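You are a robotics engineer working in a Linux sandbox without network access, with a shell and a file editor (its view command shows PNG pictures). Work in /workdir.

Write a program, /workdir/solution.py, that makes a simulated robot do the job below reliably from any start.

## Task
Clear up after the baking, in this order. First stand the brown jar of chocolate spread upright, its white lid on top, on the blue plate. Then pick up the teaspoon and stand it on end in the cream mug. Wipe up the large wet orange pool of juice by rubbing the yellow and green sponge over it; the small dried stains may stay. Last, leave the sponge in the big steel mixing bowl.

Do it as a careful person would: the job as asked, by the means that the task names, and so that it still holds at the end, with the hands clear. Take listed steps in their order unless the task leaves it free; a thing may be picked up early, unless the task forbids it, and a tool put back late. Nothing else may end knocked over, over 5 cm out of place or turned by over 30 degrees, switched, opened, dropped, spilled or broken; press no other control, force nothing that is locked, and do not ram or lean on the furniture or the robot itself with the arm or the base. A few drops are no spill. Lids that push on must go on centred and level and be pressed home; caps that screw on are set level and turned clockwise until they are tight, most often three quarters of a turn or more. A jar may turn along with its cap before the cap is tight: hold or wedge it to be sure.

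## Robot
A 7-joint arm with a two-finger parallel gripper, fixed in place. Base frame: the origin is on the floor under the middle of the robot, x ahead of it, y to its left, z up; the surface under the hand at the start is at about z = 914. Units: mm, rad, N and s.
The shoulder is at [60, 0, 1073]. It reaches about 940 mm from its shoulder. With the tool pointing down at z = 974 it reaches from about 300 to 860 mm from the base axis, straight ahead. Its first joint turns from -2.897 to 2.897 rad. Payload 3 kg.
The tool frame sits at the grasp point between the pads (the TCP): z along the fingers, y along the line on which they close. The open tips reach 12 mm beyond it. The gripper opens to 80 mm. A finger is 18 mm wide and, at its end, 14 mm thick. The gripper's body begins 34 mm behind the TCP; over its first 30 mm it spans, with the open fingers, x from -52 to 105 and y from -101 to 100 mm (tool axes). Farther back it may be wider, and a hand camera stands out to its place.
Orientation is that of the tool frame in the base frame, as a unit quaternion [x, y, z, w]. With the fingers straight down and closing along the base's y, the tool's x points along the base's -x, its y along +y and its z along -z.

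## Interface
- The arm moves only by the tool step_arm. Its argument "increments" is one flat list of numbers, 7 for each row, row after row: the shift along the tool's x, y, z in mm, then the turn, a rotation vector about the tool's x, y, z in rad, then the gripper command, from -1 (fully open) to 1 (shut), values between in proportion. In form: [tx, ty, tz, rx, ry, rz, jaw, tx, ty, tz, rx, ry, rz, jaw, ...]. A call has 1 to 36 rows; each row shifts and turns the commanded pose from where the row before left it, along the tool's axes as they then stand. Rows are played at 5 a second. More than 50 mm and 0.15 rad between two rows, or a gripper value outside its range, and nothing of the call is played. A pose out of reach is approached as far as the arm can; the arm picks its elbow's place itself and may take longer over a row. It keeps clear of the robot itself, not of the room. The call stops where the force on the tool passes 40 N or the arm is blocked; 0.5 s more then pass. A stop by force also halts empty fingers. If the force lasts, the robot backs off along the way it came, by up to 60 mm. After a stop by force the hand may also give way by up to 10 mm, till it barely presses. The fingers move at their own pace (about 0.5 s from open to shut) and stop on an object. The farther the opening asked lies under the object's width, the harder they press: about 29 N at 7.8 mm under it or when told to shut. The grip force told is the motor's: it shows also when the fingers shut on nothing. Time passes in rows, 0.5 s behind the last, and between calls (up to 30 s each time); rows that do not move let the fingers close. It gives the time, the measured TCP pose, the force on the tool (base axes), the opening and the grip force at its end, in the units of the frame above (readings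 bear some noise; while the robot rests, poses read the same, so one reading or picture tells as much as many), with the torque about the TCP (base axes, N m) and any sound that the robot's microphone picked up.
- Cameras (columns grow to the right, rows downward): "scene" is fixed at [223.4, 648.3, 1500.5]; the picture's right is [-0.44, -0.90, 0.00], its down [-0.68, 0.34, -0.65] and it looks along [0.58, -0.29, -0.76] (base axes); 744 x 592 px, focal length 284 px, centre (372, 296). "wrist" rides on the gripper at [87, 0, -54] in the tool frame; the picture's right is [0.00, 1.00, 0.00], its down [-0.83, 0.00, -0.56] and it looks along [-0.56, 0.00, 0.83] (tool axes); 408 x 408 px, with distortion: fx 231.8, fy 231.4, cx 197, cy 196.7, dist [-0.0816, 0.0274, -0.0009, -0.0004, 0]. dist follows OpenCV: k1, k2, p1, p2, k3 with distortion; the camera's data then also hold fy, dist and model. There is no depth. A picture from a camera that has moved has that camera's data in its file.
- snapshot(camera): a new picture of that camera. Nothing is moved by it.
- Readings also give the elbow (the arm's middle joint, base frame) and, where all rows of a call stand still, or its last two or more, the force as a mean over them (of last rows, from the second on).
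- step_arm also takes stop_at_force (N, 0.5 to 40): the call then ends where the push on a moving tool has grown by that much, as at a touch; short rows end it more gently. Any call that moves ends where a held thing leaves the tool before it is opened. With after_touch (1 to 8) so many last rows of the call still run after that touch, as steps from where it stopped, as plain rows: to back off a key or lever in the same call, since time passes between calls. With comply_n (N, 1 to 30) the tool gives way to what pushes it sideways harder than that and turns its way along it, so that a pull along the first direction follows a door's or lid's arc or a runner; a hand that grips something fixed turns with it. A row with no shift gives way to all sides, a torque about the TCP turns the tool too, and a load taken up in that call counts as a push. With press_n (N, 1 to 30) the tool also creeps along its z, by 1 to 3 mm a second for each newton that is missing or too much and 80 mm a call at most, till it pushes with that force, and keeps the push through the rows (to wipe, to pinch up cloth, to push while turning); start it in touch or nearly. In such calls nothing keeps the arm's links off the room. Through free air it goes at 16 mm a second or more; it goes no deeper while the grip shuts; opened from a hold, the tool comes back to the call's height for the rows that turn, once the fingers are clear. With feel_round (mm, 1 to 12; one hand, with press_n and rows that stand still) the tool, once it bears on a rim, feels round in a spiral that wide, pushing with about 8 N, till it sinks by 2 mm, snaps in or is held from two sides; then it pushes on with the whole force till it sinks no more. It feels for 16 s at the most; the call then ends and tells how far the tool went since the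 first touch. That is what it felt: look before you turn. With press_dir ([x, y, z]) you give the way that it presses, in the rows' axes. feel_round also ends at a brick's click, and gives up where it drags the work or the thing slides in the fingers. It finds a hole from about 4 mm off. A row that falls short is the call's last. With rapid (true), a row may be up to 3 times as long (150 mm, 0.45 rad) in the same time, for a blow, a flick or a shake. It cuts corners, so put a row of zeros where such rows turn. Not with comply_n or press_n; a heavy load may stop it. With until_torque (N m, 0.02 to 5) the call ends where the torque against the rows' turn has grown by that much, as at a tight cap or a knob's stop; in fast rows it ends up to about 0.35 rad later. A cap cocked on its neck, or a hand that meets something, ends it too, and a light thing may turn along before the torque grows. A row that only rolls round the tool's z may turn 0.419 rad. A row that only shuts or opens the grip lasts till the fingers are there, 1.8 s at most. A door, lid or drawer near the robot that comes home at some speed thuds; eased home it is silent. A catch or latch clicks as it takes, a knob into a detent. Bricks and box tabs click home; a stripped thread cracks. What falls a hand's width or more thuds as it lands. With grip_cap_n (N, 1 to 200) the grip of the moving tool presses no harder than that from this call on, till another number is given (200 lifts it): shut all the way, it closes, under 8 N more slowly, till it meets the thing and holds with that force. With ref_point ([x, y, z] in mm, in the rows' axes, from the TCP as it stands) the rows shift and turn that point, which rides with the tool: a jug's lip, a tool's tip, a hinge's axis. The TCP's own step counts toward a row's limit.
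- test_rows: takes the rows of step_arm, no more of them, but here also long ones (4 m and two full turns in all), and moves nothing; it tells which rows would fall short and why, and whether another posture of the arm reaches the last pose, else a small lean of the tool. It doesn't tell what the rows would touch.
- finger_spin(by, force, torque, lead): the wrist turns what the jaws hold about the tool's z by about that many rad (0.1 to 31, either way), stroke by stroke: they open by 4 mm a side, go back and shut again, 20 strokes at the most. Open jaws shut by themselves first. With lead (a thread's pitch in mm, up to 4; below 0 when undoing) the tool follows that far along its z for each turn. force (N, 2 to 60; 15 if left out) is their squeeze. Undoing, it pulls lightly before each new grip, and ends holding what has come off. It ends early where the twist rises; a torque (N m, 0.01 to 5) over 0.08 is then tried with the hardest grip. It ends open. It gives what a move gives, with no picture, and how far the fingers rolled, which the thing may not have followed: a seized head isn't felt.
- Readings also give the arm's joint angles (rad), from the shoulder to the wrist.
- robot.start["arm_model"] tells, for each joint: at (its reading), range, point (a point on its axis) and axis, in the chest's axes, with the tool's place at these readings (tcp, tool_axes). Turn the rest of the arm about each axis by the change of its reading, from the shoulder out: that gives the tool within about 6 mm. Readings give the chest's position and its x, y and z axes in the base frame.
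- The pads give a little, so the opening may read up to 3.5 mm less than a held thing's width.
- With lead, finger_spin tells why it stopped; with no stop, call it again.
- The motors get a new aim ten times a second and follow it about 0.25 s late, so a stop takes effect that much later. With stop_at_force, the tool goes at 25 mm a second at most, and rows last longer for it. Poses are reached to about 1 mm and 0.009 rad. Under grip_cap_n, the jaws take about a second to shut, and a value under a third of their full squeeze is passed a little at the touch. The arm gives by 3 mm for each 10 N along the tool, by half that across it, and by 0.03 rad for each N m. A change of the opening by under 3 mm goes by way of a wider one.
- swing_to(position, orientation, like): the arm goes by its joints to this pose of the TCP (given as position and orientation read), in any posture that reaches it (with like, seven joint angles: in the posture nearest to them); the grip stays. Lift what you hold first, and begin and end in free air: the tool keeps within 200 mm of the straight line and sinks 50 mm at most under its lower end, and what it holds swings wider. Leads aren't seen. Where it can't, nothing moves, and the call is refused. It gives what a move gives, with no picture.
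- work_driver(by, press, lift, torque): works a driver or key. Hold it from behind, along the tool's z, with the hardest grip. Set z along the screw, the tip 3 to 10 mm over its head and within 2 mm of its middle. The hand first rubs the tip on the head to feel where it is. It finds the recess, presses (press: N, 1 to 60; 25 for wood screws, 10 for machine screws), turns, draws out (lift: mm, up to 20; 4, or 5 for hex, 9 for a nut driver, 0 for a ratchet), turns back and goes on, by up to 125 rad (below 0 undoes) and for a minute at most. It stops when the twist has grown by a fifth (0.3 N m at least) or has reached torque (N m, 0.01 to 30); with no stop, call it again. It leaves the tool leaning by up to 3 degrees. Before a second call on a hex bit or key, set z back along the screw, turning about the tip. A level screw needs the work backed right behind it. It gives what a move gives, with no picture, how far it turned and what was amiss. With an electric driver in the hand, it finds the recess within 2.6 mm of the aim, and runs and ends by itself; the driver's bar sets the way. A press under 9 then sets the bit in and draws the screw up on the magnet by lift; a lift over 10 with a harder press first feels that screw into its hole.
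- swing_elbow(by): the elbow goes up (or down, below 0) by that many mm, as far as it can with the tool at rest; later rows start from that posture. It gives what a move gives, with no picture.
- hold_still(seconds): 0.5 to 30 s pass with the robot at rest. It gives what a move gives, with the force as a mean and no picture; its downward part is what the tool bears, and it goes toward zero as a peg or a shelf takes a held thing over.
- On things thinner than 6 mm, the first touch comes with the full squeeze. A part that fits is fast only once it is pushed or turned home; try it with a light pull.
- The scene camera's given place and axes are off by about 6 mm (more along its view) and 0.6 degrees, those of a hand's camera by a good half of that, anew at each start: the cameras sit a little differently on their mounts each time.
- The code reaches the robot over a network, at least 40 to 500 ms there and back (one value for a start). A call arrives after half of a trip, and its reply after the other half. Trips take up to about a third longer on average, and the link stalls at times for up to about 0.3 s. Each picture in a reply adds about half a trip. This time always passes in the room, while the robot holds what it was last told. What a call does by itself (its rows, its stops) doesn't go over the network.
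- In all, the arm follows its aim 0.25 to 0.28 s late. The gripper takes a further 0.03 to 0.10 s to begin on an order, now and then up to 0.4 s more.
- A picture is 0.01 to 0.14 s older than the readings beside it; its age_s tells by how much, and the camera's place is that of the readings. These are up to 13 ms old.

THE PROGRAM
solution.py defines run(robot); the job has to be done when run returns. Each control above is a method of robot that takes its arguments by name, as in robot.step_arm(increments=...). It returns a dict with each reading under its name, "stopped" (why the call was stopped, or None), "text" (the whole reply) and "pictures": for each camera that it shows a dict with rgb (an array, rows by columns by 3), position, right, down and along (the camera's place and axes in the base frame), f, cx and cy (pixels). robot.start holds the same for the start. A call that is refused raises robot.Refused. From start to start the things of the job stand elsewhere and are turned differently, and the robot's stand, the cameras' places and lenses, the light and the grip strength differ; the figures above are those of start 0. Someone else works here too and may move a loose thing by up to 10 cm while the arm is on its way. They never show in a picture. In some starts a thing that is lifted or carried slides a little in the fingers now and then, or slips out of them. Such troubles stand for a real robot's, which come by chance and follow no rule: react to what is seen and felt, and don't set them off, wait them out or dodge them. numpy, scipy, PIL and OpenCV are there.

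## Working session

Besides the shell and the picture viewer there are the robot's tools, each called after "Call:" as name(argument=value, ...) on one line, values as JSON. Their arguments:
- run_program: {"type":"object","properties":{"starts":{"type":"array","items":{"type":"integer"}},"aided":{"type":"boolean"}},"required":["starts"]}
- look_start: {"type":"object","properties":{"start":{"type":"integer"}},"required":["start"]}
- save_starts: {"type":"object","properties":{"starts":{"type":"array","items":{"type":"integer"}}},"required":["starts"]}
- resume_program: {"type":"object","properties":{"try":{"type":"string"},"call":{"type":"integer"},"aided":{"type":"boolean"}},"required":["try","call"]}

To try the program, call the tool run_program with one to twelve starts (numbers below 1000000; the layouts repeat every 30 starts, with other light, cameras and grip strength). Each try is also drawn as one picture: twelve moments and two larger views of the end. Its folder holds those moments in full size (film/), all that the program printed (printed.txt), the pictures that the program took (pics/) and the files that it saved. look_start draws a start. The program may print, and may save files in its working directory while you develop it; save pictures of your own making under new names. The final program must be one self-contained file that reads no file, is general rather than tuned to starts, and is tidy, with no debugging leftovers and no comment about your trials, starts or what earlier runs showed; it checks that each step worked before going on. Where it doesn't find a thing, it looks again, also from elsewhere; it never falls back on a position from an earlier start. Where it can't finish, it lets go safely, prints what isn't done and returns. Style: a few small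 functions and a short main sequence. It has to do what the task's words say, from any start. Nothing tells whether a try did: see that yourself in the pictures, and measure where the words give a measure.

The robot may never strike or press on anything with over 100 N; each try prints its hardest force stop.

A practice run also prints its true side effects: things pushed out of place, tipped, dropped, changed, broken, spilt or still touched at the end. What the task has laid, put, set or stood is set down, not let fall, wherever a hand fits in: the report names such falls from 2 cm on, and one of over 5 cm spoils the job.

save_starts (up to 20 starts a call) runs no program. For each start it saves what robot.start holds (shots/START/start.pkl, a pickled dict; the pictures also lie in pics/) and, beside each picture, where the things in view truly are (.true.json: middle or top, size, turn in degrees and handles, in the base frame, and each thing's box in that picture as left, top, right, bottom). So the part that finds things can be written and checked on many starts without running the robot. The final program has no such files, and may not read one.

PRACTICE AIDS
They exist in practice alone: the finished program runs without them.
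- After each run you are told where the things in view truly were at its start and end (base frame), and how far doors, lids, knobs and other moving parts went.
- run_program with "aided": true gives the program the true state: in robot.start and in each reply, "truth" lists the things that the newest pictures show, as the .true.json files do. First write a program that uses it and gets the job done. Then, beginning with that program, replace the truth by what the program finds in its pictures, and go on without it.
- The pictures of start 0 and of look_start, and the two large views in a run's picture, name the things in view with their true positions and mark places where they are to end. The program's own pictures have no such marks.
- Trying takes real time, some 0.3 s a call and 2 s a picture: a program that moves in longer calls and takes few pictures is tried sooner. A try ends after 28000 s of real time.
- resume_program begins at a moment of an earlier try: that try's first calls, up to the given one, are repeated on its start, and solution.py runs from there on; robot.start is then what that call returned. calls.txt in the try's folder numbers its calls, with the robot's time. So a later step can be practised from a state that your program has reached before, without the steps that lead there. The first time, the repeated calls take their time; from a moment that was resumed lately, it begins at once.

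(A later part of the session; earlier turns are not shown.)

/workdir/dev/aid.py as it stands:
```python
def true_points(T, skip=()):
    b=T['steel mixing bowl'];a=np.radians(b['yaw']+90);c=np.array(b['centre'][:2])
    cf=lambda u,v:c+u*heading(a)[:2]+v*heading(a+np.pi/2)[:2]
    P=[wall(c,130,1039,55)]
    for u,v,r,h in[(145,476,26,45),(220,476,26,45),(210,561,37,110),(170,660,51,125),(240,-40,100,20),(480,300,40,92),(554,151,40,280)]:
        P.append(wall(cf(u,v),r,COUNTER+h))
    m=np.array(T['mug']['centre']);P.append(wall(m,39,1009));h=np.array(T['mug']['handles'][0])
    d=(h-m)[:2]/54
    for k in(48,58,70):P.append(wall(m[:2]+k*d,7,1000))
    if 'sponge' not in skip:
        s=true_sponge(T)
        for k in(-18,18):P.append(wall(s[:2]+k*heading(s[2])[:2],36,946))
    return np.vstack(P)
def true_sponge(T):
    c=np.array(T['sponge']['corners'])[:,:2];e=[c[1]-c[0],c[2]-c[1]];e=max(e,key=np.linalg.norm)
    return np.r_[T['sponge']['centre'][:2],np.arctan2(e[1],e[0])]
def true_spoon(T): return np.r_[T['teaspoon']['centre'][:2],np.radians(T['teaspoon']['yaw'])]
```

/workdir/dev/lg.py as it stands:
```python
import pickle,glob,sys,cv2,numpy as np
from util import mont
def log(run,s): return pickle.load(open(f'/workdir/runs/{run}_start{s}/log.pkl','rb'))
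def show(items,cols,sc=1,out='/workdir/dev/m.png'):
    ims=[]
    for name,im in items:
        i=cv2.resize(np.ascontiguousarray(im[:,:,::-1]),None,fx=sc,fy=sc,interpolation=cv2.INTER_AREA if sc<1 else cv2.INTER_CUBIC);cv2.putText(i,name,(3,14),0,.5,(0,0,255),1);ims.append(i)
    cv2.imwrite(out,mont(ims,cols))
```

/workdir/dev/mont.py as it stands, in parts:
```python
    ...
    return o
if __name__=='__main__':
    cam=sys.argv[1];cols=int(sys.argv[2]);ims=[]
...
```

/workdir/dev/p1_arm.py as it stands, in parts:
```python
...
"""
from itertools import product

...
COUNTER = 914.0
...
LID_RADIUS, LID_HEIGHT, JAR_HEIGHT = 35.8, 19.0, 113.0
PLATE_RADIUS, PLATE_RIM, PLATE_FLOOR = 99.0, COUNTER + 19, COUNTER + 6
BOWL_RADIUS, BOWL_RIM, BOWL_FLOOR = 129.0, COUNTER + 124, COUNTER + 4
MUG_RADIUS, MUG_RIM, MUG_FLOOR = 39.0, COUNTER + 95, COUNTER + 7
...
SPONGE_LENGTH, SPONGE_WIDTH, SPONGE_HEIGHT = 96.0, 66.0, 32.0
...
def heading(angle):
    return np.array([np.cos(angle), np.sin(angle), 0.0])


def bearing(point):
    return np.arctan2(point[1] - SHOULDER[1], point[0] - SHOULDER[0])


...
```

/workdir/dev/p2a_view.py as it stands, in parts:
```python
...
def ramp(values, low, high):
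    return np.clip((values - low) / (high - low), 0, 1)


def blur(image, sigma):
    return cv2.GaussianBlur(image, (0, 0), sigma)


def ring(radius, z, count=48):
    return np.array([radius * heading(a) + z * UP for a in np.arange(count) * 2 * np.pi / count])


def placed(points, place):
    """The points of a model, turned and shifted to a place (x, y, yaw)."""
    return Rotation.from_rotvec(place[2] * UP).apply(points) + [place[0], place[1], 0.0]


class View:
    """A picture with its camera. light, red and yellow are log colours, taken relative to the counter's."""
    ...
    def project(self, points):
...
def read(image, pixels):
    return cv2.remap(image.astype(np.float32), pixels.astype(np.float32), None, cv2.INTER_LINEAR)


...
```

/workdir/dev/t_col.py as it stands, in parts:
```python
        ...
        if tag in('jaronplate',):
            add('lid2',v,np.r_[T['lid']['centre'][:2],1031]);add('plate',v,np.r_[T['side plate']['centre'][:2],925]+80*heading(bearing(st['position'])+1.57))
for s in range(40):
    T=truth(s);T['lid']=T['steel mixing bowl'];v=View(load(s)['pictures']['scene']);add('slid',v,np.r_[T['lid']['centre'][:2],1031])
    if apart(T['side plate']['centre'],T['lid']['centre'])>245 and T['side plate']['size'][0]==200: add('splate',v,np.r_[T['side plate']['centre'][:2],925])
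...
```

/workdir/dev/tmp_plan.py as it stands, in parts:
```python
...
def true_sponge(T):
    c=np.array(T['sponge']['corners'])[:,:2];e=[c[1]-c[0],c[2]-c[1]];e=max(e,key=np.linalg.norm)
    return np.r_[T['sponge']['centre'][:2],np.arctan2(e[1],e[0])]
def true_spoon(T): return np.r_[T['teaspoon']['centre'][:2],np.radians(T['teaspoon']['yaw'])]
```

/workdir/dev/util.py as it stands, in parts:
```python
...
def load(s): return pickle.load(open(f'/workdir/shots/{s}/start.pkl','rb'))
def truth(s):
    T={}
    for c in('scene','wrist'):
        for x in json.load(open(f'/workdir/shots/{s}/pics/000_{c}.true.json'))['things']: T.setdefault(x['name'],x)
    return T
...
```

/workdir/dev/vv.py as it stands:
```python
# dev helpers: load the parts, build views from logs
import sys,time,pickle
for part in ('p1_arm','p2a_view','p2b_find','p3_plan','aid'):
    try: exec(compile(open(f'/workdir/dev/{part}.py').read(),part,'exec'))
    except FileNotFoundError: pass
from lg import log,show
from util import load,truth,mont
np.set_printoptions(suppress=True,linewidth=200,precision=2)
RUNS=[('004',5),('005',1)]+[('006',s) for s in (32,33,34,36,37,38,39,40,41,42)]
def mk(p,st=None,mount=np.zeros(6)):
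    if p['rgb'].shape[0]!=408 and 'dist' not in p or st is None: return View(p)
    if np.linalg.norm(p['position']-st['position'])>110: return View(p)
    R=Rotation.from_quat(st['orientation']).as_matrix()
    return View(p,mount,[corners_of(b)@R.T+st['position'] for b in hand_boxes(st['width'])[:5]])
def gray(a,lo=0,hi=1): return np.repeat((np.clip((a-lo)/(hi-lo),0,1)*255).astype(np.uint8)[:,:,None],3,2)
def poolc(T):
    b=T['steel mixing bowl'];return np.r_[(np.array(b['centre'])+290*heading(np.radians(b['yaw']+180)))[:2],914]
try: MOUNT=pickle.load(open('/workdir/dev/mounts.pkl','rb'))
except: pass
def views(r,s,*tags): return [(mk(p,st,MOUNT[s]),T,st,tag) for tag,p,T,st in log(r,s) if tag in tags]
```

View /workdir/dev/m.png

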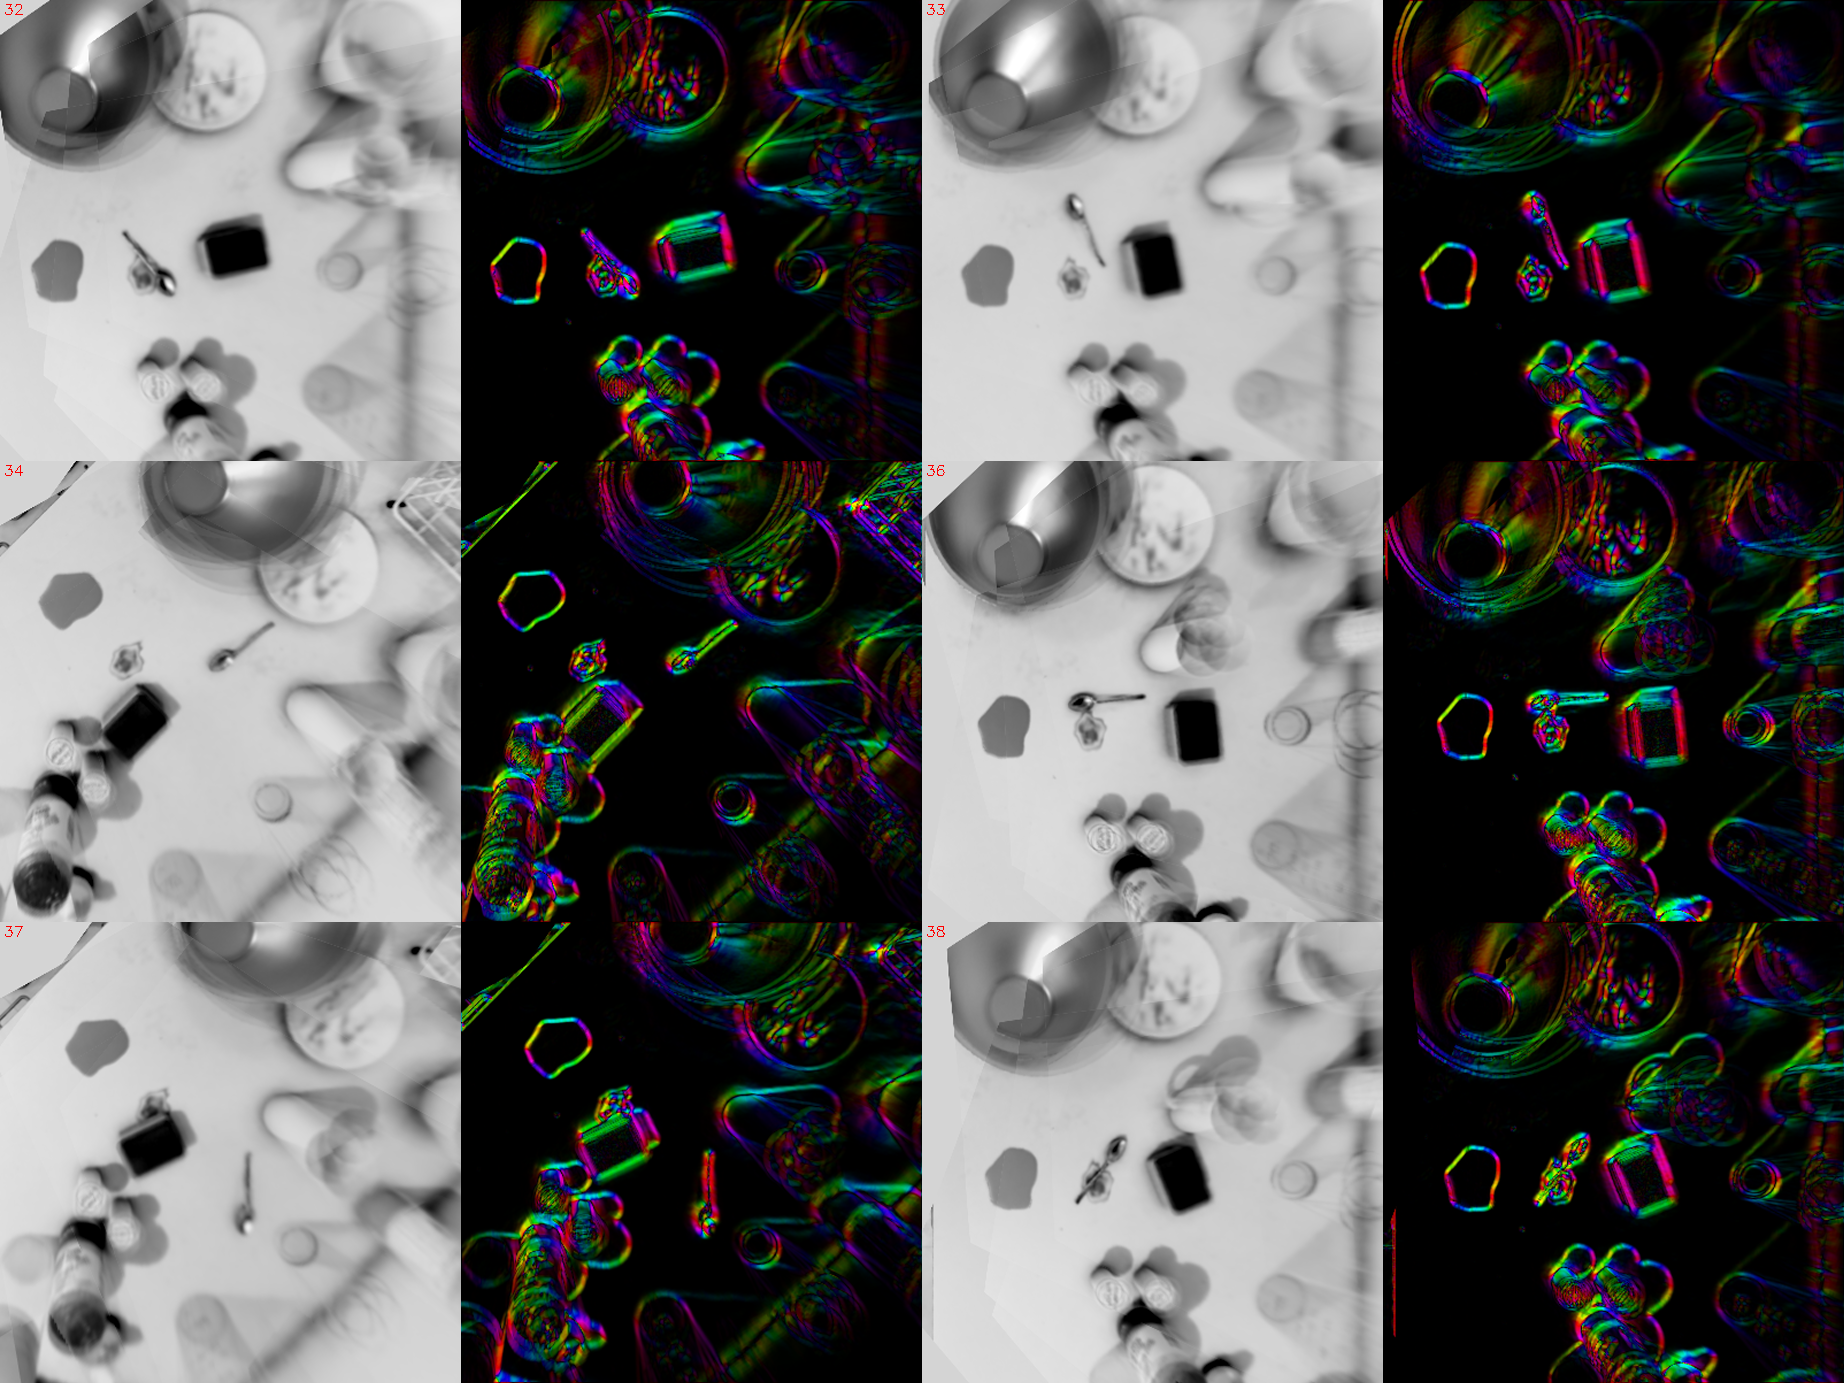

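```bash
cd /workdir/dev && cp p2b_find.py p2c_lid.py && cat > p2b_find.py <<'E'


def oblong(length, width):
    return np.array([[x * length / 2, y * width / 2, 0.0] for x, y in ((1, 1), (-1, 1), (-1, -1), (1, -1))])


def spoon_outline():
    """The spoon as it lies, its bowl toward +x, with the heights of its edge over the counter."""
    angles = np.linspace(2.9, 0.1, 12)
    bowl = np.c_[47 + 23.5 * np.cos(angles), 14.5 * np.sin(angles), 10 - 2.5 * np.cos(angles)]
    half = np.r_[[[-70, 2, 2], [-67, 4.2, 2], [-40, 3.9, 5], [-10, 3.1, 10], [21, 2.3, 13]], bowl]
    return np.r_[half, half[::-1] * [1, -1, 1]]


def blue(view):
    return ramp(-view.yellow, 0.15, 0.3) * ramp(-view.red, 0.03, 0.12)


def green(view):
    return ramp(-view.red, 0.2, 0.35) * ramp(view.yellow, 0.1, 0.2) * ramp(-view.light, 0.3, 0.5)


def orange(view):
    return ramp(view.red, 0.08, 0.16) * ramp(view.yellow, 0.15, 0.27) * ramp(view.light, -0.9, -0.7)


def cream(view):
    tint = blur(view.yellow - view.red + 0.05 * np.clip(view.light, -0.6, 0), 1.0)
    return ramp(tint, 0.015, 0.05) * ramp(view.red, -0.05, -0.02) * ramp(-view.yellow, -0.4, -0.3)


def bright(view):
    return ramp(view.light, -0.45, -0.05)


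def steel(view):
    return ramp(-view.light, 0.0, 0.3) * ramp(-np.hypot(view.red, view.yellow), -0.4, -0.25)


# A thing is found by an outline that lies at height z, by its colour, and by a margin of other colours round it.
Thing = namedtuple("Thing", "name outline z colour margin turn least")
LID = Thing("jar", ring(LID_RADIUS, 0), BOWL_FLOOR + JAR_HEIGHT, bright, 40, 0, 0.5)
BOWL = Thing("bowl", ring(BOWL_RADIUS, 0), BOWL_RIM, steel, 20, 0, 0.3)
PLATE = Thing("plate", ring(PLATE_RADIUS, 0), PLATE_RIM, blue, 20, 0, 0.3)
MUG = Thing("mug", ring(MUG_RADIUS - 1, 0), MUG_RIM, cream, 20, 0, 0.3)
SPOON = Thing("spoon", spoon_outline(), COUNTER + 8, steel, 10, 2 * np.pi, 0.3)
SPONGE = Thing("sponge", oblong(90, 60), COUNTER + SPONGE_HEIGHT, green, 12, np.pi, 0.3)


def patch(centre, half, z, step):
    ticks = np.arange(-half, half + step / 2, step)
    x, y = np.meshgrid(centre[0] + ticks, centre[1] + ticks)
    return np.stack([x, y, np.full_like(x, z)], axis=-1)


def grain(image):
    """The image's edges as complex numbers whose angle is twice the edge's direction."""
    return (cv2.Sobel(image, -1, 1, 0) + 1j * cv2.Sobel(image, -1, 0, 1)) ** 2 / 64


def from_above(views, colour, grid):
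    """The colour and the edges that the views agree on over a level grid."""
    weights, colours, edges = [], [], []
    for view in views:
        pixels = view.project(grid)
        edge = grain(read(view.light, pixels)) + 2 * grain(read(view.yellow, pixels))
        weights.append(cv2.erode(read(view.free, pixels), np.ones((3, 3))))
        colours.append(read(colour(view), pixels))
        edges.append(edge / (np.abs(edge) + 0.03 ** 2))
    weights = weights / np.maximum(np.sum(weights, axis=0), min(2, len(views)))
    return (weights * colours).sum(axis=0), (weights * edges).sum(axis=0)


def template(thing, yaw, step):
    """Kernels that answer to the thing's colour and to its edges."""
    half = int((np.linalg.norm(thing.outline[:, :2], axis=1).max() + thing.margin) / step) + 3
    mask = np.zeros((2 * half + 1,) * 2, np.uint8)
    corners = placed(thing.outline, (0, 0, yaw))[:, :2] / step + half
    cv2.fillPoly(mask, [np.round(16 * corners).astype(np.int32)], 255, cv2.LINE_AA, 4)
    inside = blur(mask.astype(np.float32) / 255, 0.5)
    away = step * ndimage.distance_transform_edt(inside < 0.5)
    around = (away > 2) & (away < thing.margin)
    edge = grain(inside)
    return inside / inside.sum() - around / around.sum(), edge / np.abs(edge).sum()


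def match(views, thing, centre, half, yaws, step):
    """The best place (x, y, yaw) for the thing within half of the centre, and its score from 0 to 1."""
    border = len(template(thing, 0, step)[0]) // 2
    grid = patch(centre, (half // step + border) * step, thing.z, step)
    colour, edges = from_above(views, thing.colour, grid)
    best = (np.r_[centre[:2], 0.0], 0.0)
    for yaw in yaws:
        by_colour, by_edge = template(thing, yaw, step)
        tint = cv2.filter2D(colour, -1, by_colour)
        shape = cv2.filter2D(edges.real, -1, by_edge.real) + cv2.filter2D(edges.imag, -1, by_edge.imag)
        scores = np.sqrt(tint.clip(0) * shape.clip(0))[border:-border, border:-border]
        row, column = np.unravel_index(scores.argmax(), scores.shape)
        if scores[row, column] > best[1]:
            best = (np.r_[grid[row + border, column + border, :2], yaw], scores[row, column])
    return best
E
sed -i 's/^from itertools import product/from collections import namedtuple\nfrom itertools import product/' p1_arm.py
sed -i "s/'p2b_find',/'p2b_find','p2c_lid',/" vv.py
cat > t5.py <<'E'
from vv import *
import vv
def tp(T,th):
    n={'jar':'steel mixing bowl','bowl':'steel mixing bowl','plate':'side plate','mug':'mug'}.get(th.name)
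    if n: return np.r_[T[n]['centre'][:2],0]
    return true_spoon(T) if th.name=='spoon' else true_sponge(T)
def second(V,th,c,half,yaws,step,t,rad=45):
    border=len(template(th,0,step)[0])//2;grid=patch(c,(half//step+border)*step,th.z,step);colour,edges=from_above(V,th.colour,grid)
    near=np.linalg.norm(grid[:,:,:2]-t[:2],axis=2)<rad;far=~near&(np.hypot(grid[:,:,0]-60,grid[:,:,1])<900);b=[(0,),(0,)]
    for yaw in yaws:
        kc,ke=template(th,yaw,step);a=cv2.filter2D(colour,-1,kc);e=cv2.filter2D(edges.real,-1,ke.real)+cv2.filter2D(edges.imag,-1,ke.imag);S=np.sqrt(a.clip(0)*e.clip(0))
        for k,m in enumerate((near,far)):
            i=np.unravel_index((S*m).argmax(),S.shape)
            if (S*m)[i]>b[k][0]: b[k]=(S[i],a[i],e[i],*(grid[i][:2]-t[:2]),np.degrees((yaw-t[2]+th.turn/2)%th.turn-th.turn/2) if th.turn else 0)
    return [np.array(x) for x in b]
if __name__=='__main__':
  if sys.argv[1]=='scene':
    for s in range(40):
        T=truth(s);V=[View(load(s)['pictures']['scene'])]
        print(s,*[x for th in (LID,BOWL,PLATE) for k,x in enumerate(second(V,th,[400,0],900,[0],4,tp(T,th),80)) for x in [x[:5] if k==0 else x[:1]]])
  else:
    for th in (MUG,SPOON,SPONGE,BOWL):
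      print(th.name)
      for r,s in RUNS:
        V=views(r,s,'survey');T=V[-1][1];V=[v[0] for v in V];t=time.time()
        print(s,*second(V,th,[500,100],600,np.arange(0,th.turn+.01,np.pi/30),2.5,tp(T,th)),'%.1f'%(time.time()-t))
E
python3 t5.py scene; python3 t5.py survey
```

```text
0 [ 0.58  0.69  0.49 -9.    8.  ] [0.41] [ 0.38  0.26  0.55 -1.    4.  ] [0.36] [ 0.9   0.89  0.92 -5.    9.  ] [0.18]
1 [ 0.66  0.72  0.6  -8.   -9.  ] [0.45] [  0.41   0.22   0.75  -4.   -13.  ] [0.26] [  0.92   0.93   0.91   2.   -15.  ] [0.2]
2 [ 0.79  0.77  0.81  0.   10.  ] [0.43] [ 0.64  0.54  0.76  0.   10.  ] [0.24] [ 0.93  0.92  0.94  0.   10.  ] [0.16]
3 [ 0.81  0.77  0.85 -4.   -8.  ] [0.46] [ 0.52  0.45  0.59  0.   -8.  ] [0.25] [ 0.94  0.93  0.96  4.   -8.  ] [0.15]
4 [0.8  0.81 0.8  4.   3.  ] [0.45] [ 0.31  0.2   0.47 -4.    7.  ] [0.25] [ 0.87  0.9   0.84 15.   -4.  ] [0.18]
5 [ 0.83  0.84  0.82  3.   15.  ] [0.52] [ 0.34  0.27  0.43 -5.   19.  ] [0.27] [ 0.07  0.02  0.2  11.   17.  ] [0.12]
6 [ 0.82  0.8   0.83  0.   -6.  ] [0.44] [ 0.58  0.52  0.64  0.   -6.  ] [0.27] [ 0.94  0.92  0.95 -3.   -9.  ] [0.16]
7 [ 0.63  0.7   0.58 -3.   22.  ] [0.42] [ 0.35  0.22  0.54  5.   14.  ] [0.24] [ 0.7   0.76  0.63  3.   27.  ] [0.15]
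8 [  0.74   0.72   0.76 -12.     2.  ] [0.51] [  0.51   0.45   0.57 -12.    -2.  ] [0.28] [  0.94   0.93   0.95 -11.     0.  ] [0.2]
9 [ 0.68  0.73  0.64  5.   -5.  ] [0.4] [ 0.28  0.11  0.67  5.   -9.  ] [0.3] [ 0.92  0.9   0.95 13.   -6.  ] [0.18]
10 [ 0.72  0.75  0.7  -5.   16.  ] [0.54] [  0.28   0.17   0.46 -13.     4.  ] [0.24] [ 0.91  0.9   0.93 -1.   14.  ] [0.13]
11 [ 0.8   0.81  0.78  8.   -1.  ] [0.4] [ 0.35  0.19  0.64 16.   -5.  ] [0.23] [ 0.79  0.86  0.74 17.   -1.  ] [0.16]
12 [ 0.83  0.85  0.81 -1.    3.  ] [0.5] [ 0.34  0.17  0.69  3.   -1.  ] [0.34] [ 0.89  0.91  0.87  1.   -5.  ] [0.15]
13 [ 0.69  0.73  0.65  8.   -5.  ] [0.45] [  0.42   0.25   0.7    8.   -13.  ] [0.29] [  0.66   0.73   0.59  15.   -10.  ] [0.26]
14 [  0.87   0.82   0.93 -10.     4.  ] [0.45] [  0.63   0.55   0.72 -10.     4.  ] [0.31] [ 0.95  0.94  0.96 -6.    0.  ] [0.14]
15 [0.86 0.85 0.86 9.   0.  ] [0.42] [ 0.39  0.22  0.69  5.   -4.  ] [0.31] [ 0.93  0.93  0.93 15.   -9.  ] [0.17]
16 [ 0.81  0.82  0.8  -5.    2.  ] [0.41] [  0.37   0.26   0.53 -13.    10.  ] [0.31] [ 0.92  0.91  0.93 -1.    4.  ] [0.14]
17 [  0.58   0.64   0.53 -10.     8.  ] [0.51] [  0.27   0.18   0.41 -10.     4.  ] [0.3] [ 0.6   0.6   0.59 -8.    5.  ] [0.23]
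18 [  0.6   0.6   0.6  -5.  -20. ] [0.44] [  0.36   0.32   0.41  -5.   -20.  ] [0.26] [  0.92   0.91   0.93  -9.   -19.  ] [0.19]
19 [0.85 0.84 0.86 1.   0.  ] [0.58] [  0.38   0.3    0.48 -11.     0.  ] [0.32] [ 0.93  0.91  0.94  2.   -1.  ] [0.13]
20 [ 0.87  0.88  0.86 -2.   -2.  ] [0.59] [  0.46   0.33   0.65 -10.    -6.  ] [0.28] [ 0.94  0.94  0.94  8.   -8.  ] [0.17]
21 [ 0.76  0.76  0.75 -5.   15.  ] [0.39] [ 0.32  0.23  0.44 -9.   27.  ] [0.27] [ 0.91  0.91  0.9  -2.   16.  ] [0.18]
22 [  0.81   0.81   0.82 -11.     3.  ] [0.5] [ 0.42  0.24  0.72 -7.   -1.  ] [0.3] [ 0.93  0.91  0.95 -3.    1.  ] [0.15]
23 [ 0.84  0.84  0.83  0.   -2.  ] [0.41] [ 0.53  0.39  0.71  0.   -2.  ] [0.31] [0.95 0.94 0.96 2.   1.  ] [0.12]
24 [ 0.83  0.81  0.86 -2.    4.  ] [0.5] [ 0.64  0.55  0.75 -2.    4.  ] [0.41] [0.94 0.93 0.96 1.   1.  ] [0.15]
25 [ 0.83  0.78  0.87 -6.   -6.  ] [0.55] [ 0.57  0.51  0.65 -2.   -6.  ] [0.37] [ 0.95  0.94  0.96  4.   -8.  ] [0.15]
26 [  0.76   0.77   0.75 -11.    -6.  ] [0.51] [  0.34   0.21   0.55  -3.   -14.  ] [0.34] [  0.78   0.86   0.71  -6.   -11.  ] [0.14]
27 [  0.54   0.56   0.53 -12.     3.  ] [0.53] [  0.38   0.35   0.41 -12.     3.  ] [0.24] [  0.93   0.93   0.93 -10.    10.  ] [0.16]
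28 [ 0.79  0.82  0.77  3.   -5.  ] [0.35] [ 0.34  0.19  0.61  7.   -5.  ] [0.32] [ 0.89  0.92  0.87  8.   -7.  ] [0.17]
29 [ 0.63  0.61  0.64 11.   23.  ] [0.47] [ 0.49  0.39  0.61 15.   27.  ] [0.28] [ 0.96  0.95  0.96 13.   16.  ] [0.19]
30 [ 0.81  0.83  0.8  -4.   -8.  ] [0.51] [  0.4    0.24   0.67   0.   -12.  ] [0.3] [  0.95   0.94   0.95   3.   -15.  ] [0.2]
31 [ 0.8   0.82  0.79 -8.    3.  ] [0.42] [  0.3    0.19   0.47 -16.    11.  ] [0.25] [ 0.91  0.9   0.92 -6.   -2.  ] [0.14]
32 [ 0.81  0.78  0.83 -8.   -2.  ] [0.47] [ 0.6   0.52  0.69 -8.   -2.  ] [0.28] [ 0.94  0.94  0.95 -4.   -2.  ] [0.13]
33 [ 0.8   0.78  0.83 -4.    0.  ] [0.45] [  0.43   0.35   0.54 -16.    -4.  ] [0.24] [0.92 0.91 0.94 0.   4.  ] [0.15]
34 [ 0.72  0.76  0.68 -4.    3.  ] [0.41] [ 0.28  0.15  0.52  4.   -5.  ] [0.26] [0.8  0.75 0.85 3.   0.  ] [0.24]
35 [ 0.73  0.78  0.69 -5.   11.  ] [0.51] [  0.31   0.21   0.45 -17.     7.  ] [0.27] [ 0.81  0.81  0.81 -5.   17.  ] [0.21]
36 [  0.79   0.77   0.81   4.   -14.  ] [0.51] [  0.53   0.49   0.57   8.   -18.  ] [0.29] [ 0.93  0.91  0.95  9.   -9.  ] [0.16]
37 [  0.62   0.62   0.63 -11.     7.  ] [0.43] [ 0.43  0.31  0.59 -7.   11.  ] [0.25] [ 0.94  0.93  0.95 -9.    7.  ] [0.18]
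38 [0.62 0.68 0.55 4.   2.  ] [0.43] [0.2  0.08 0.51 4.   2.  ] [0.29] [0.89 0.88 0.9  5.   0.  ] [0.19]
39 [ 0.76  0.78  0.74  1.   14.  ] [0.41] [ 0.27  0.17  0.42 -3.   26.  ] [0.25] [ 0.93  0.91  0.94  9.   10.  ] [0.17]
mug
5 [  0.6    0.51   0.7   -7.   -15.5    0.  ] [  0.28   0.36   0.22 133.     2.     0.  ] 0.2
1 [  0.51   0.46   0.56  12.   -19.     0.  ] [  0.3    0.35   0.26 202.    11.     0.  ] 0.2
32 [  0.55   0.47   0.65 -10.   -17.5    0.  ] [   0.28    0.27    0.3  -452.5   125.      0.  ] 0.2
33 [  0.44   0.36   0.54   6.5  -19.5    0.  ] [   0.29    0.35    0.24 -228.5   365.5     0.  ] 0.2
34 [  0.45   0.31   0.66 -11.5   -7.5    0.  ] [   0.24    0.37    0.15 -456.5    87.5     0.  ] 0.2
36 [ 0.61  0.54  0.69 -0.5  16.    0.  ] [  0.25   0.1    0.6  214.5  148.5    0.  ] 0.2
37 [  0.58   0.55   0.61 -13.   -11.     0.  ] [  0.27   0.39   0.19 137.    51.5    0.  ] 0.2
38 [ 0.64  0.65  0.63 16.5   4.    0.  ] [  0.25   0.38   0.17 199.   -86.     0.  ] 0.2
39 [ 0.54  0.51  0.56 21.    3.5   0.  ] [   0.25    0.26    0.24 -274.     43.5     0.  ] 0.2
40 [  0.41   0.35   0.5    2.5  -22.5    0.  ] [   0.25    0.38    0.17 -410.     97.5     0.  ] 0.2
41 [  0.4    0.3    0.54 -13.5   -4.5    0.  ] [   0.29    0.42    0.2  -433.5   100.5     0.  ] 0.2
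42 [ 0.5   0.46  0.55  6.   13.5   0.  ] [   0.27    0.26    0.27 -379.   -259.      0.  ] 0.2
spoon
5 [ 0.49  0.39  0.63  6.5  -1.5   1.  ] [   0.34    0.31    0.37  414.   -186.5   -71.  ] 2.1
1 [0.52 0.43 0.63 5.5  0.   1.  ] [   0.38    0.35    0.41  -12.    142.5  -143.  ] 2.3
32 [ 0.44  0.33  0.58  1.   -6.   -4.  ] [  0.43   0.39   0.47 131.   -63.5  -64.  ] 2.3
33 [ 0.48  0.39  0.6   1.   -1.5   5.  ] [   0.41    0.3     0.55 -319.    -11.5    23.  ] 2.3
34 [ 0.53  0.48  0.58 -2.    0.5  -3.  ] [   0.44    0.37    0.53 -234.5   113.    -15.  ] 2.3
36 [ 0.54  0.44  0.66  0.5  -2.5   0.  ] [   0.32    0.35    0.3    88.     -7.5  -174.  ] 2.3
37 [ 0.43  0.34  0.54 -4.   -5.   -1.  ] [   0.37    0.36    0.38 -204.   -120.   -139.  ] 2.2
38 [ 0.44  0.36  0.55 -1.   -3.    0.  ] [  0.39   0.37   0.42 171.5  -18.   -60.  ] 2.3
39 [ 0.49  0.37  0.64 -0.5  -4.   -2.  ] [   0.39    0.39    0.38 -118.    108.5   -26.  ] 2.3
40 [ 0.5   0.44  0.57  1.   -4.   -3.  ] [   0.33    0.33    0.32 -286.5  -251.5   159.  ] 2.3
41 [ 0.49  0.42  0.59  0.5  -2.5  -1.  ] [  0.36   0.35   0.37  98.   -72.5  -79.  ] 2.3
42 [ 0.55  0.44  0.71  1.   -3.    3.  ] [  0.39   0.38   0.41 -64.   124.5   27.  ] 2.2
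sponge
5 [ 0.86  0.87  0.85  0.   -1.   -2.32] [  0.24   0.29   0.2  -15.   -43.5    3.68] 1.7
1 [ 0.88  0.89  0.87  2.   -4.5   2.57] [  0.3    0.32   0.28 -18.   -42.    -3.43] 1.6
32 [ 0.89  0.88  0.9  -3.   -2.5   0.32] [  0.3    0.32   0.28 -45.5    5.     6.32] 1.7
33 [ 0.89  0.87  0.91 -2.5  -2.5  -1.07] [  0.25   0.28   0.22 -12.5  -45.    -1.07] 1.7
34 [ 0.88  0.9   0.87  0.   -2.5  -2.09] [  0.33   0.27   0.39 -32.5   32.5   -2.09] 1.7
36 [ 0.9   0.89  0.91  0.   -3.    0.41] [   0.29    0.28    0.3   197.5  -150.5     6.41] 1.7
37 [ 0.9   0.9   0.89 -0.5  -3.5   1.71] [  0.26   0.26   0.27 -40.5   21.5  -10.29] 1.6
38 [ 0.88  0.89  0.88 -4.   -2.   -1.72] [ 0.23  0.26  0.2  13.5  43.    4.28] 1.6
39 [ 0.85  0.89  0.82  0.   -3.5  -3.  ] [  0.26   0.3    0.23 -27.5  -36.     9.  ] 1.6
40 [ 0.88  0.9   0.85  1.5  -3.    0.87] [  0.31   0.31   0.31  36.5  -28.     0.87] 1.6
41 [ 0.89  0.9   0.88 -1.   -0.5   2.62] [  0.28   0.29   0.27  39.   -23.     2.62] 1.6
42 [ 0.88  0.91  0.86  1.5  -4.5  -2.19] [  0.28   0.34   0.23  11.5  -44.5   -2.19] 1.6
bowl
5 [ 0.41  0.33  0.51  0.5  -2.    0.  ] [   0.15    0.23    0.1  -129.5   648.      0.  ] 0.2
1 [0.45 0.41 0.48 2.   0.5  0.  ] [  0.19   0.28   0.13 -20.5   40.5    0.  ] 0.2
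32 [0.27 0.25 0.3  0.   0.   0.  ] [  0.17   0.21   0.14 382.5  665.     0.  ] 0.3
33 [ 0.48  0.43  0.54  0.   -2.5   0.  ] [ 0.21  0.34  0.13 17.5  42.5   0.  ] 0.2
34 [0.47 0.4  0.56 2.   0.5  0.  ] [  0.18   0.32   0.11 -20.5   40.5    0.  ] 0.2
36 [ 0.25  0.21  0.31  0.   -2.5   0.  ] [ 0.16  0.3   0.09 30.   35.    0.  ] 0.3
37 [0.28 0.26 0.32 2.   1.5  0.  ] [   0.24    0.33    0.18 -225.5   709.      0.  ] 0.3
38 [0.26 0.23 0.3  0.   0.   0.  ] [  0.18   0.26   0.12 387.5  670.     0.  ] 0.2
39 [ 0.29  0.24  0.34 -0.5  -2.    0.  ] [   0.2     0.3     0.14 -228.    705.5     0.  ] 0.2
40 [0.45 0.38 0.52 2.   0.5  0.  ] [  0.18   0.3    0.11 -20.5   40.5    0.  ] 0.2
41 [0.37 0.31 0.44 2.   0.5  0.  ] [  0.16   0.26   0.1  -20.5   40.5    0.  ] 0.3
42 [ 0.35  0.38  0.32  3.   -2.    0.  ] [ 0.17  0.33  0.08 -7.   45.5   0.  ] 0.2
```

```bash
cd /workdir/dev && cat > t6.py <<'E'
from vv import *
items=[]
for r,s in RUNS[2:]:
    VV=views(r,s,'survey');T=VV[-1][1];V=[v[0] for v in VV];m=np.array(T['mug']['centre']);h=np.array(T['mug']['handles'][0])
    p,sc=match(V,MUG,m,50,[0],1.5);d=(h-m)[:2];d/=np.linalg.norm(d);e=p[:2]-m[:2];b=heading(bearing(m))[:2]
    print(s,sc,'along handle',e@d,'across',d[0]*e[1]-d[1]*e[0],'radial',e@b,T['mug']['size'])
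    v=V[1];im=cv2.resize(v.picture['rgb'],None,fx=4,fy=4,interpolation=cv2.INTER_CUBIC)
    for c,col in((m,(255,0,0)),(p,(0,160,0))):
        for z in(914,1009):
            for q in v.project(placed(ring(39,z),[c[0],c[1],0])): cv2.circle(im,(int(q[0]*4+1.5),int(q[1]*4+1.5)),1,col,-1)
    q=(v.project(m)*4).astype(int);items.append((str(s),im[q[1]-170:q[1]+170,q[0]-170:q[0]+170]))
show(items,5,1)
E
python3 t6.py
```

```text
32 0.54965514 along handle -20.1182197623921 across -0.5071820108166083 radial -8.19960472023506 [116.0, 78.0, 95.0]
33 0.4302512 along handle -20.61723325684694 across -3.380782872762536 radial 8.903027874012514 [116.0, 78.0, 95.0]
34 0.44618285 along handle -14.145493671578018 across -0.3937115534832847 radial -13.926288871204815 [116.0, 78.0, 95.0]
36 0.6111263 along handle -15.055865338793902 across 0.7555917549208833 radial -4.310839359325303 [116.0, 78.0, 95.0]
37 0.5602093 along handle -18.029156197285545 across -1.0952291147883741 radial -18.04720852060252 [116.0, 78.0, 95.0]
38 0.62881863 along handle -16.76535768869946 across 0.4156700253396557 radial 16.52715093046692 [116.0, 78.0, 95.0]
39 0.5229851 along handle -21.136793629683293 across 1.798876053590067 radial 15.902050232366019 [116.0, 78.0, 95.0]
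40 0.42516986 along handle -21.220748664507244 across -3.3060287533253625 radial -12.354533755760942 [116.0, 78.0, 95.0]
41 0.39384937 along handle -14.644432215161455 across -1.9469476355416964 radial -13.996244565467764 [116.0, 78.0, 95.0]
42 0.4857852 along handle -15.333170670584767 across 1.8422478624547312 radial 15.052025216561153 [116.0, 78.0, 95.0]
```

View /workdir/dev/m.png

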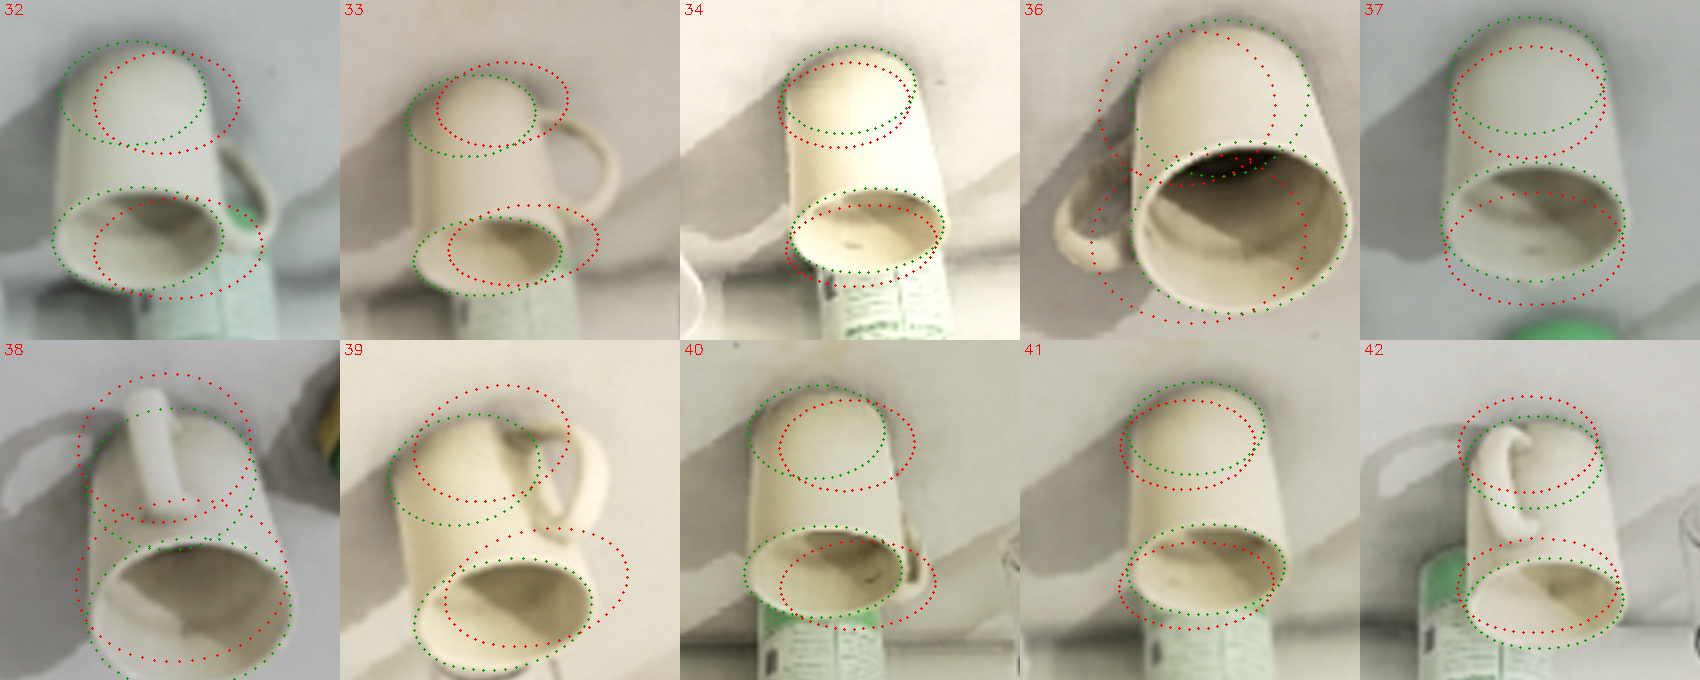

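```bash
cd /workdir/dev && python3 - <<'E'
import re
s=open('p2b_find.py').read()
s=s.replace('''def steel(view):
    return ramp(-view.light, 0.0, 0.3) * ramp(-np.hypot(view.red, view.yellow), -0.4, -0.25)
''','''def steel(view):
    return ramp(-view.light, 0.0, 0.3) * ramp(-np.hypot(view.red, view.yellow), -0.4, -0.25)


def shiny(view):
    level = np.clip(160 + 100 * view.light, 0, 255).astype(np.uint8)
    contrast = cv2.absdiff(level, cv2.medianBlur(level, 2 * int(30 / view.step) + 1)).astype(np.float32)
    return ramp(contrast, 5, 25) * ramp(view.red, -0.15, -0.08) * ramp(-view.yellow, -0.4, -0.25)
''')
s=s.replace('''        edge = grain(read(view.light, pixels)) + 2 * grain(read(view.yellow, pixels))
''','''        top = Top(*(read(layer, pixels) for layer in (view.light, view.red, view.yellow)), grid[0, 1, 0] - grid[0, 0, 0])
        edge = grain(top.light) + 2 * grain(top.yellow)
''').replace("colours.append(read(colour(view), pixels))","colours.append(colour(top))")
s=s.replace("def patch(","Top = namedtuple(\"Top\", \"light red yellow step\")\n\n\ndef patch(")
s=s.replace("COUNTER + 8, steel, 10,","COUNTER + 8, shiny, 14,").replace("ring(MUG_RADIUS - 1, 0)","ring(MUG_RADIUS - 3, 0)")
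open('p2b_find.py','w').write(s)
s=open('aid.py').read()
s=s.replace("m=np.array(T['mug']['centre']);P.append","m=true_mug(T);P.append").replace("d=(h-m)[:2]/54","d=(h-m)[:2]/73")
s+='''def true_mug(T):
    m=np.array(T['mug']['centre']);d=(np.array(T['mug']['handles'][0])-m)*[1,1,0];return m-19*d/np.linalg.norm(d)
'''
open('aid.py','w').write(s)
s=open('t5.py').read()
s=s.replace("    if n: return","    if n=='mug': return true_mug(T)*[1,1,0]\n    if n: return").replace("for th in (MUG,SPOON,SPONGE,BOWL):","for th in [globals()[a] for a in sys.argv[2:]]:")
open('t5.py','w').write(s)
E
python3 t5.py survey MUG SPOON
```

```text
mug
5 [ 0.6   0.5   0.71  5.34 -1.05  0.  ] [  0.29   0.34   0.24 140.34   8.95   0.  ] 0.2
1 [ 0.51  0.45  0.57  2.75 -1.24  0.  ] [  0.31   0.38   0.25 195.25  31.26   0.  ] 0.1
32 [ 0.56  0.43  0.73 -1.08 -0.73  0.  ] [   0.27    0.33    0.23 -246.08  399.27    0.  ] 0.1
33 [ 0.45  0.33  0.62  2.64 -0.9   0.  ] [   0.3     0.37    0.25 -232.36  384.1     0.  ] 0.1
34 [0.44 0.27 0.71 4.89 2.12 0.  ] [   0.27    0.3     0.25 -447.61   87.12    0.  ] 0.1
36 [ 0.59  0.47  0.75  2.34 -5.29  0.  ] [  0.26   0.13   0.53 217.34 129.71   0.  ] 0.2
37 [0.58 0.51 0.66 1.94 0.74 0.  ] [   0.29    0.35    0.24 -360.56  163.24    0.  ] 0.2
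38 [ 0.64  0.61  0.66 -2.1   0.14  0.  ] [   0.25    0.35    0.17 -124.6   340.14    0.  ] 0.1
39 [ 0.56  0.5   0.62  2.49 -0.77  0.  ] [   0.27    0.3     0.24 -292.51   54.23    0.  ] 0.2
40 [ 0.44  0.33  0.6   1.43 -3.53  0.  ] [   0.27    0.4     0.18 -408.57  111.47    0.  ] 0.2
41 [ 0.41  0.28  0.63  4.73 -1.64  0.  ] [   0.3     0.45    0.2  -415.27  105.86    0.  ] 0.2
42 [ 0.5   0.42  0.6   1.32 -4.09  0.  ] [   0.25    0.26    0.24 -388.68 -279.09    0.  ] 0.1
spoon
5 [0.63 0.63 0.64 4.   1.   1.  ] [  0.37   0.41   0.33 -43.5  198.5  -95.  ] 1.8
1 [0.66 0.69 0.63 5.5  0.   1.  ] [   0.41    0.47    0.36  -84.5   -32.5  -173.  ] 1.9
32 [ 0.56  0.55  0.58  1.   -6.   -4.  ] [  0.37   0.31   0.44 143.5  -63.5  -64.  ] 2.1
33 [ 0.59  0.61  0.58 -1.5  -4.    5.  ] [   0.57    0.6     0.54 -319.     31.   -151.  ] 2.2
34 [ 0.65  0.7   0.61  0.5   0.5  -3.  ] [   0.35    0.34    0.37 -297.    288.    123.  ] 2.1
36 [ 0.66  0.67  0.66  0.5  -2.5   0.  ] [   0.39    0.43    0.35  178.    355.   -174.  ] 2.2
37 [ 0.59  0.64  0.54 -4.   -5.   -1.  ] [   0.34    0.31    0.36   76.   -172.5   -91.  ] 2.2
38 [ 0.57  0.6   0.55 -1.   -3.    0.  ] [  0.37   0.36   0.39 194.   329.5   48.  ] 2.2
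39 [ 0.66  0.68  0.64 -0.5  -4.   -2.  ] [  0.32   0.3    0.35  69.5  156.   -62.  ] 2.1
40 [ 0.64  0.72  0.57  1.   -4.   -3.  ] [   0.36    0.42    0.31 -271.5  -264.    159.  ] 2.1
41 [ 0.61  0.64  0.57  3.   -2.5  -1.  ] [   0.41    0.45    0.37  -52.    -80.   -169.  ] 2.2
42 [ 0.69  0.68  0.71  1.   -3.    3.  ] [  0.39   0.38   0.41 -64.   124.5   27.  ] 2.2
```

```bash
cd /workdir/dev && ls -t | head -20 && cat p2b_find.py | sed -n 1,200p
```

```text
t5.py
aid.py
p2b_find.py
m.png
t6.py
vv.py
p1_arm.py
p2c_lid.py
t4.py
t3.py
mounts.pkl
t2.py
t1.py
t_col.py
p2a_view.py
exp1.py
harness.py
lg.py
tmp_plan.py
aided_main.py


def oblong(length, width):
    return np.array([[x * length / 2, y * width / 2, 0.0] for x, y in ((1, 1), (-1, 1), (-1, -1), (1, -1))])


def spoon_outline():
    """The spoon as it lies, its bowl toward +x, with the heights of its edge over the counter."""
    angles = np.linspace(2.9, 0.1, 12)
    bowl = np.c_[47 + 23.5 * np.cos(angles), 14.5 * np.sin(angles), 10 - 2.5 * np.cos(angles)]
    half = np.r_[[[-70, 2, 2], [-67, 4.2, 2], [-40, 3.9, 5], [-10, 3.1, 10], [21, 2.3, 13]], bowl]
    return np.r_[half, half[::-1] * [1, -1, 1]]


def blue(view):
    return ramp(-view.yellow, 0.15, 0.3) * ramp(-view.red, 0.03, 0.12)


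def green(view):
    return ramp(-view.red, 0.2, 0.35) * ramp(view.yellow, 0.1, 0.2) * ramp(-view.light, 0.3, 0.5)


def orange(view):
    return ramp(view.red, 0.08, 0.16) * ramp(view.yellow, 0.15, 0.27) * ramp(view.light, -0.9, -0.7)


def cream(view):
    tint = blur(view.yellow - view.red + 0.05 * np.clip(view.light, -0.6, 0), 1.0)
    return ramp(tint, 0.015, 0.05) * ramp(view.red, -0.05, -0.02) * ramp(-view.yellow, -0.4, -0.3)


def bright(view):
    return ramp(view.light, -0.45, -0.05)


def steel(view):
    return ramp(-view.light, 0.0, 0.3) * ramp(-np.hypot(view.red, view.yellow), -0.4, -0.25)


def shiny(view):
    level = np.clip(160 + 100 * view.light, 0, 255).astype(np.uint8)
    contrast = cv2.absdiff(level, cv2.medianBlur(level, 2 * int(30 / view.step) + 1)).astype(np.float32)
    return ramp(contrast, 5, 25) * ramp(view.red, -0.15, -0.08) * ramp(-view.yellow, -0.4, -0.25)


# A thing is found by an outline that lies at height z, by its colour, and by a margin of other colours round it.
Thing = namedtuple("Thing", "name outline z colour margin turn least")
LID = Thing("jar", ring(LID_RADIUS, 0), BOWL_FLOOR + JAR_HEIGHT, bright, 40, 0, 0.5)
BOWL = Thing("bowl", ring(BOWL_RADIUS, 0), BOWL_RIM, steel, 20, 0, 0.3)
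PLATE = Thing("plate", ring(PLATE_RADIUS, 0), PLATE_RIM, blue, 20, 0, 0.3)
MUG = Thing("mug", ring(MUG_RADIUS - 3, 0), MUG_RIM, cream, 20, 0, 0.3)
SPOON = Thing("spoon", spoon_outline(), COUNTER + 8, shiny, 14, 2 * np.pi, 0.3)
SPONGE = Thing("sponge", oblong(90, 60), COUNTER + SPONGE_HEIGHT, green, 12, np.pi, 0.3)


Top = namedtuple("Top", "light red yellow step")


def patch(centre, half, z, step):
    ticks = np.arange(-half, half + step / 2, step)
    x, y = np.meshgrid(centre[0] + ticks, centre[1] + ticks)
    return np.stack([x, y, np.full_like(x, z)], axis=-1)


def grain(image):
    """The image's edges as complex numbers whose angle is twice the edge's direction."""
    return (cv2.Sobel(image, -1, 1, 0) + 1j * cv2.Sobel(image, -1, 0, 1)) ** 2 / 64


def from_above(views, colour, grid):
    """The colour and the edges that the views agree on over a level grid."""
    weights, colours, edges = [], [], []
    for view in views:
        pixels = view.project(grid)
        top = Top(*(read(layer, pixels) for layer in (view.light, view.red, view.yellow)), grid[0, 1, 0] - grid[0, 0, 0])
        edge = grain(top.light) + 2 * grain(top.yellow)
        weights.append(cv2.erode(read(view.free, pixels), np.ones((3, 3))))
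        colours.append(colour(top))
        edges.append(edge / (np.abs(edge) + 0.03 ** 2))
    weights = weights / np.maximum(np.sum(weights, axis=0), min(2, len(views)))
    return (weights * colours).sum(axis=0), (weights * edges).sum(axis=0)


def template(thing, yaw, step):
    """Kernels that answer to the thing's colour and to its edges."""
    half = int((np.linalg.norm(thing.outline[:, :2], axis=1).max() + thing.margin) / step) + 3
    mask = np.zeros((2 * half + 1,) * 2, np.uint8)
    corners = placed(thing.outline, (0, 0, yaw))[:, :2] / step + half
    cv2.fillPoly(mask, [np.round(16 * corners).astype(np.int32)], 255, cv2.LINE_AA, 4)
    inside = blur(mask.astype(np.float32) / 255, 0.5)
    away = step * ndimage.distance_transform_edt(inside < 0.5)
    around = (away > 2) & (away < thing.margin)
    edge = grain(inside)
    return inside / inside.sum() - around / around.sum(), edge / np.abs(edge).sum()


def match(views, thing, centre, half, yaws, step):
    """The best place (x, y, yaw) for the thing within half of the centre, and its score from 0 to 1."""
    border = len(template(thing, 0, step)[0]) // 2
    grid = patch(centre, (half // step + border) * step, thing.z, step)
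    colour, edges = from_above(views, thing.colour, grid)
    best = (np.r_[centre[:2], 0.0], 0.0)
    for yaw in yaws:
        by_colour, by_edge = template(thing, yaw, step)
        tint = cv2.filter2D(colour, -1, by_colour)
        shape = cv2.filter2D(edges.real, -1, by_edge.real) + cv2.filter2D(edges.imag, -1, by_edge.imag)
        scores = np.sqrt(tint.clip(0) * shape.clip(0))[border:-border, border:-border]
        row, column = np.unravel_index(scores.argmax(), scores.shape)
        if scores[row, column] > best[1]:
            best = (np.r_[grid[row + border, column + border, :2], yaw], scores[row, column])
    return best
```

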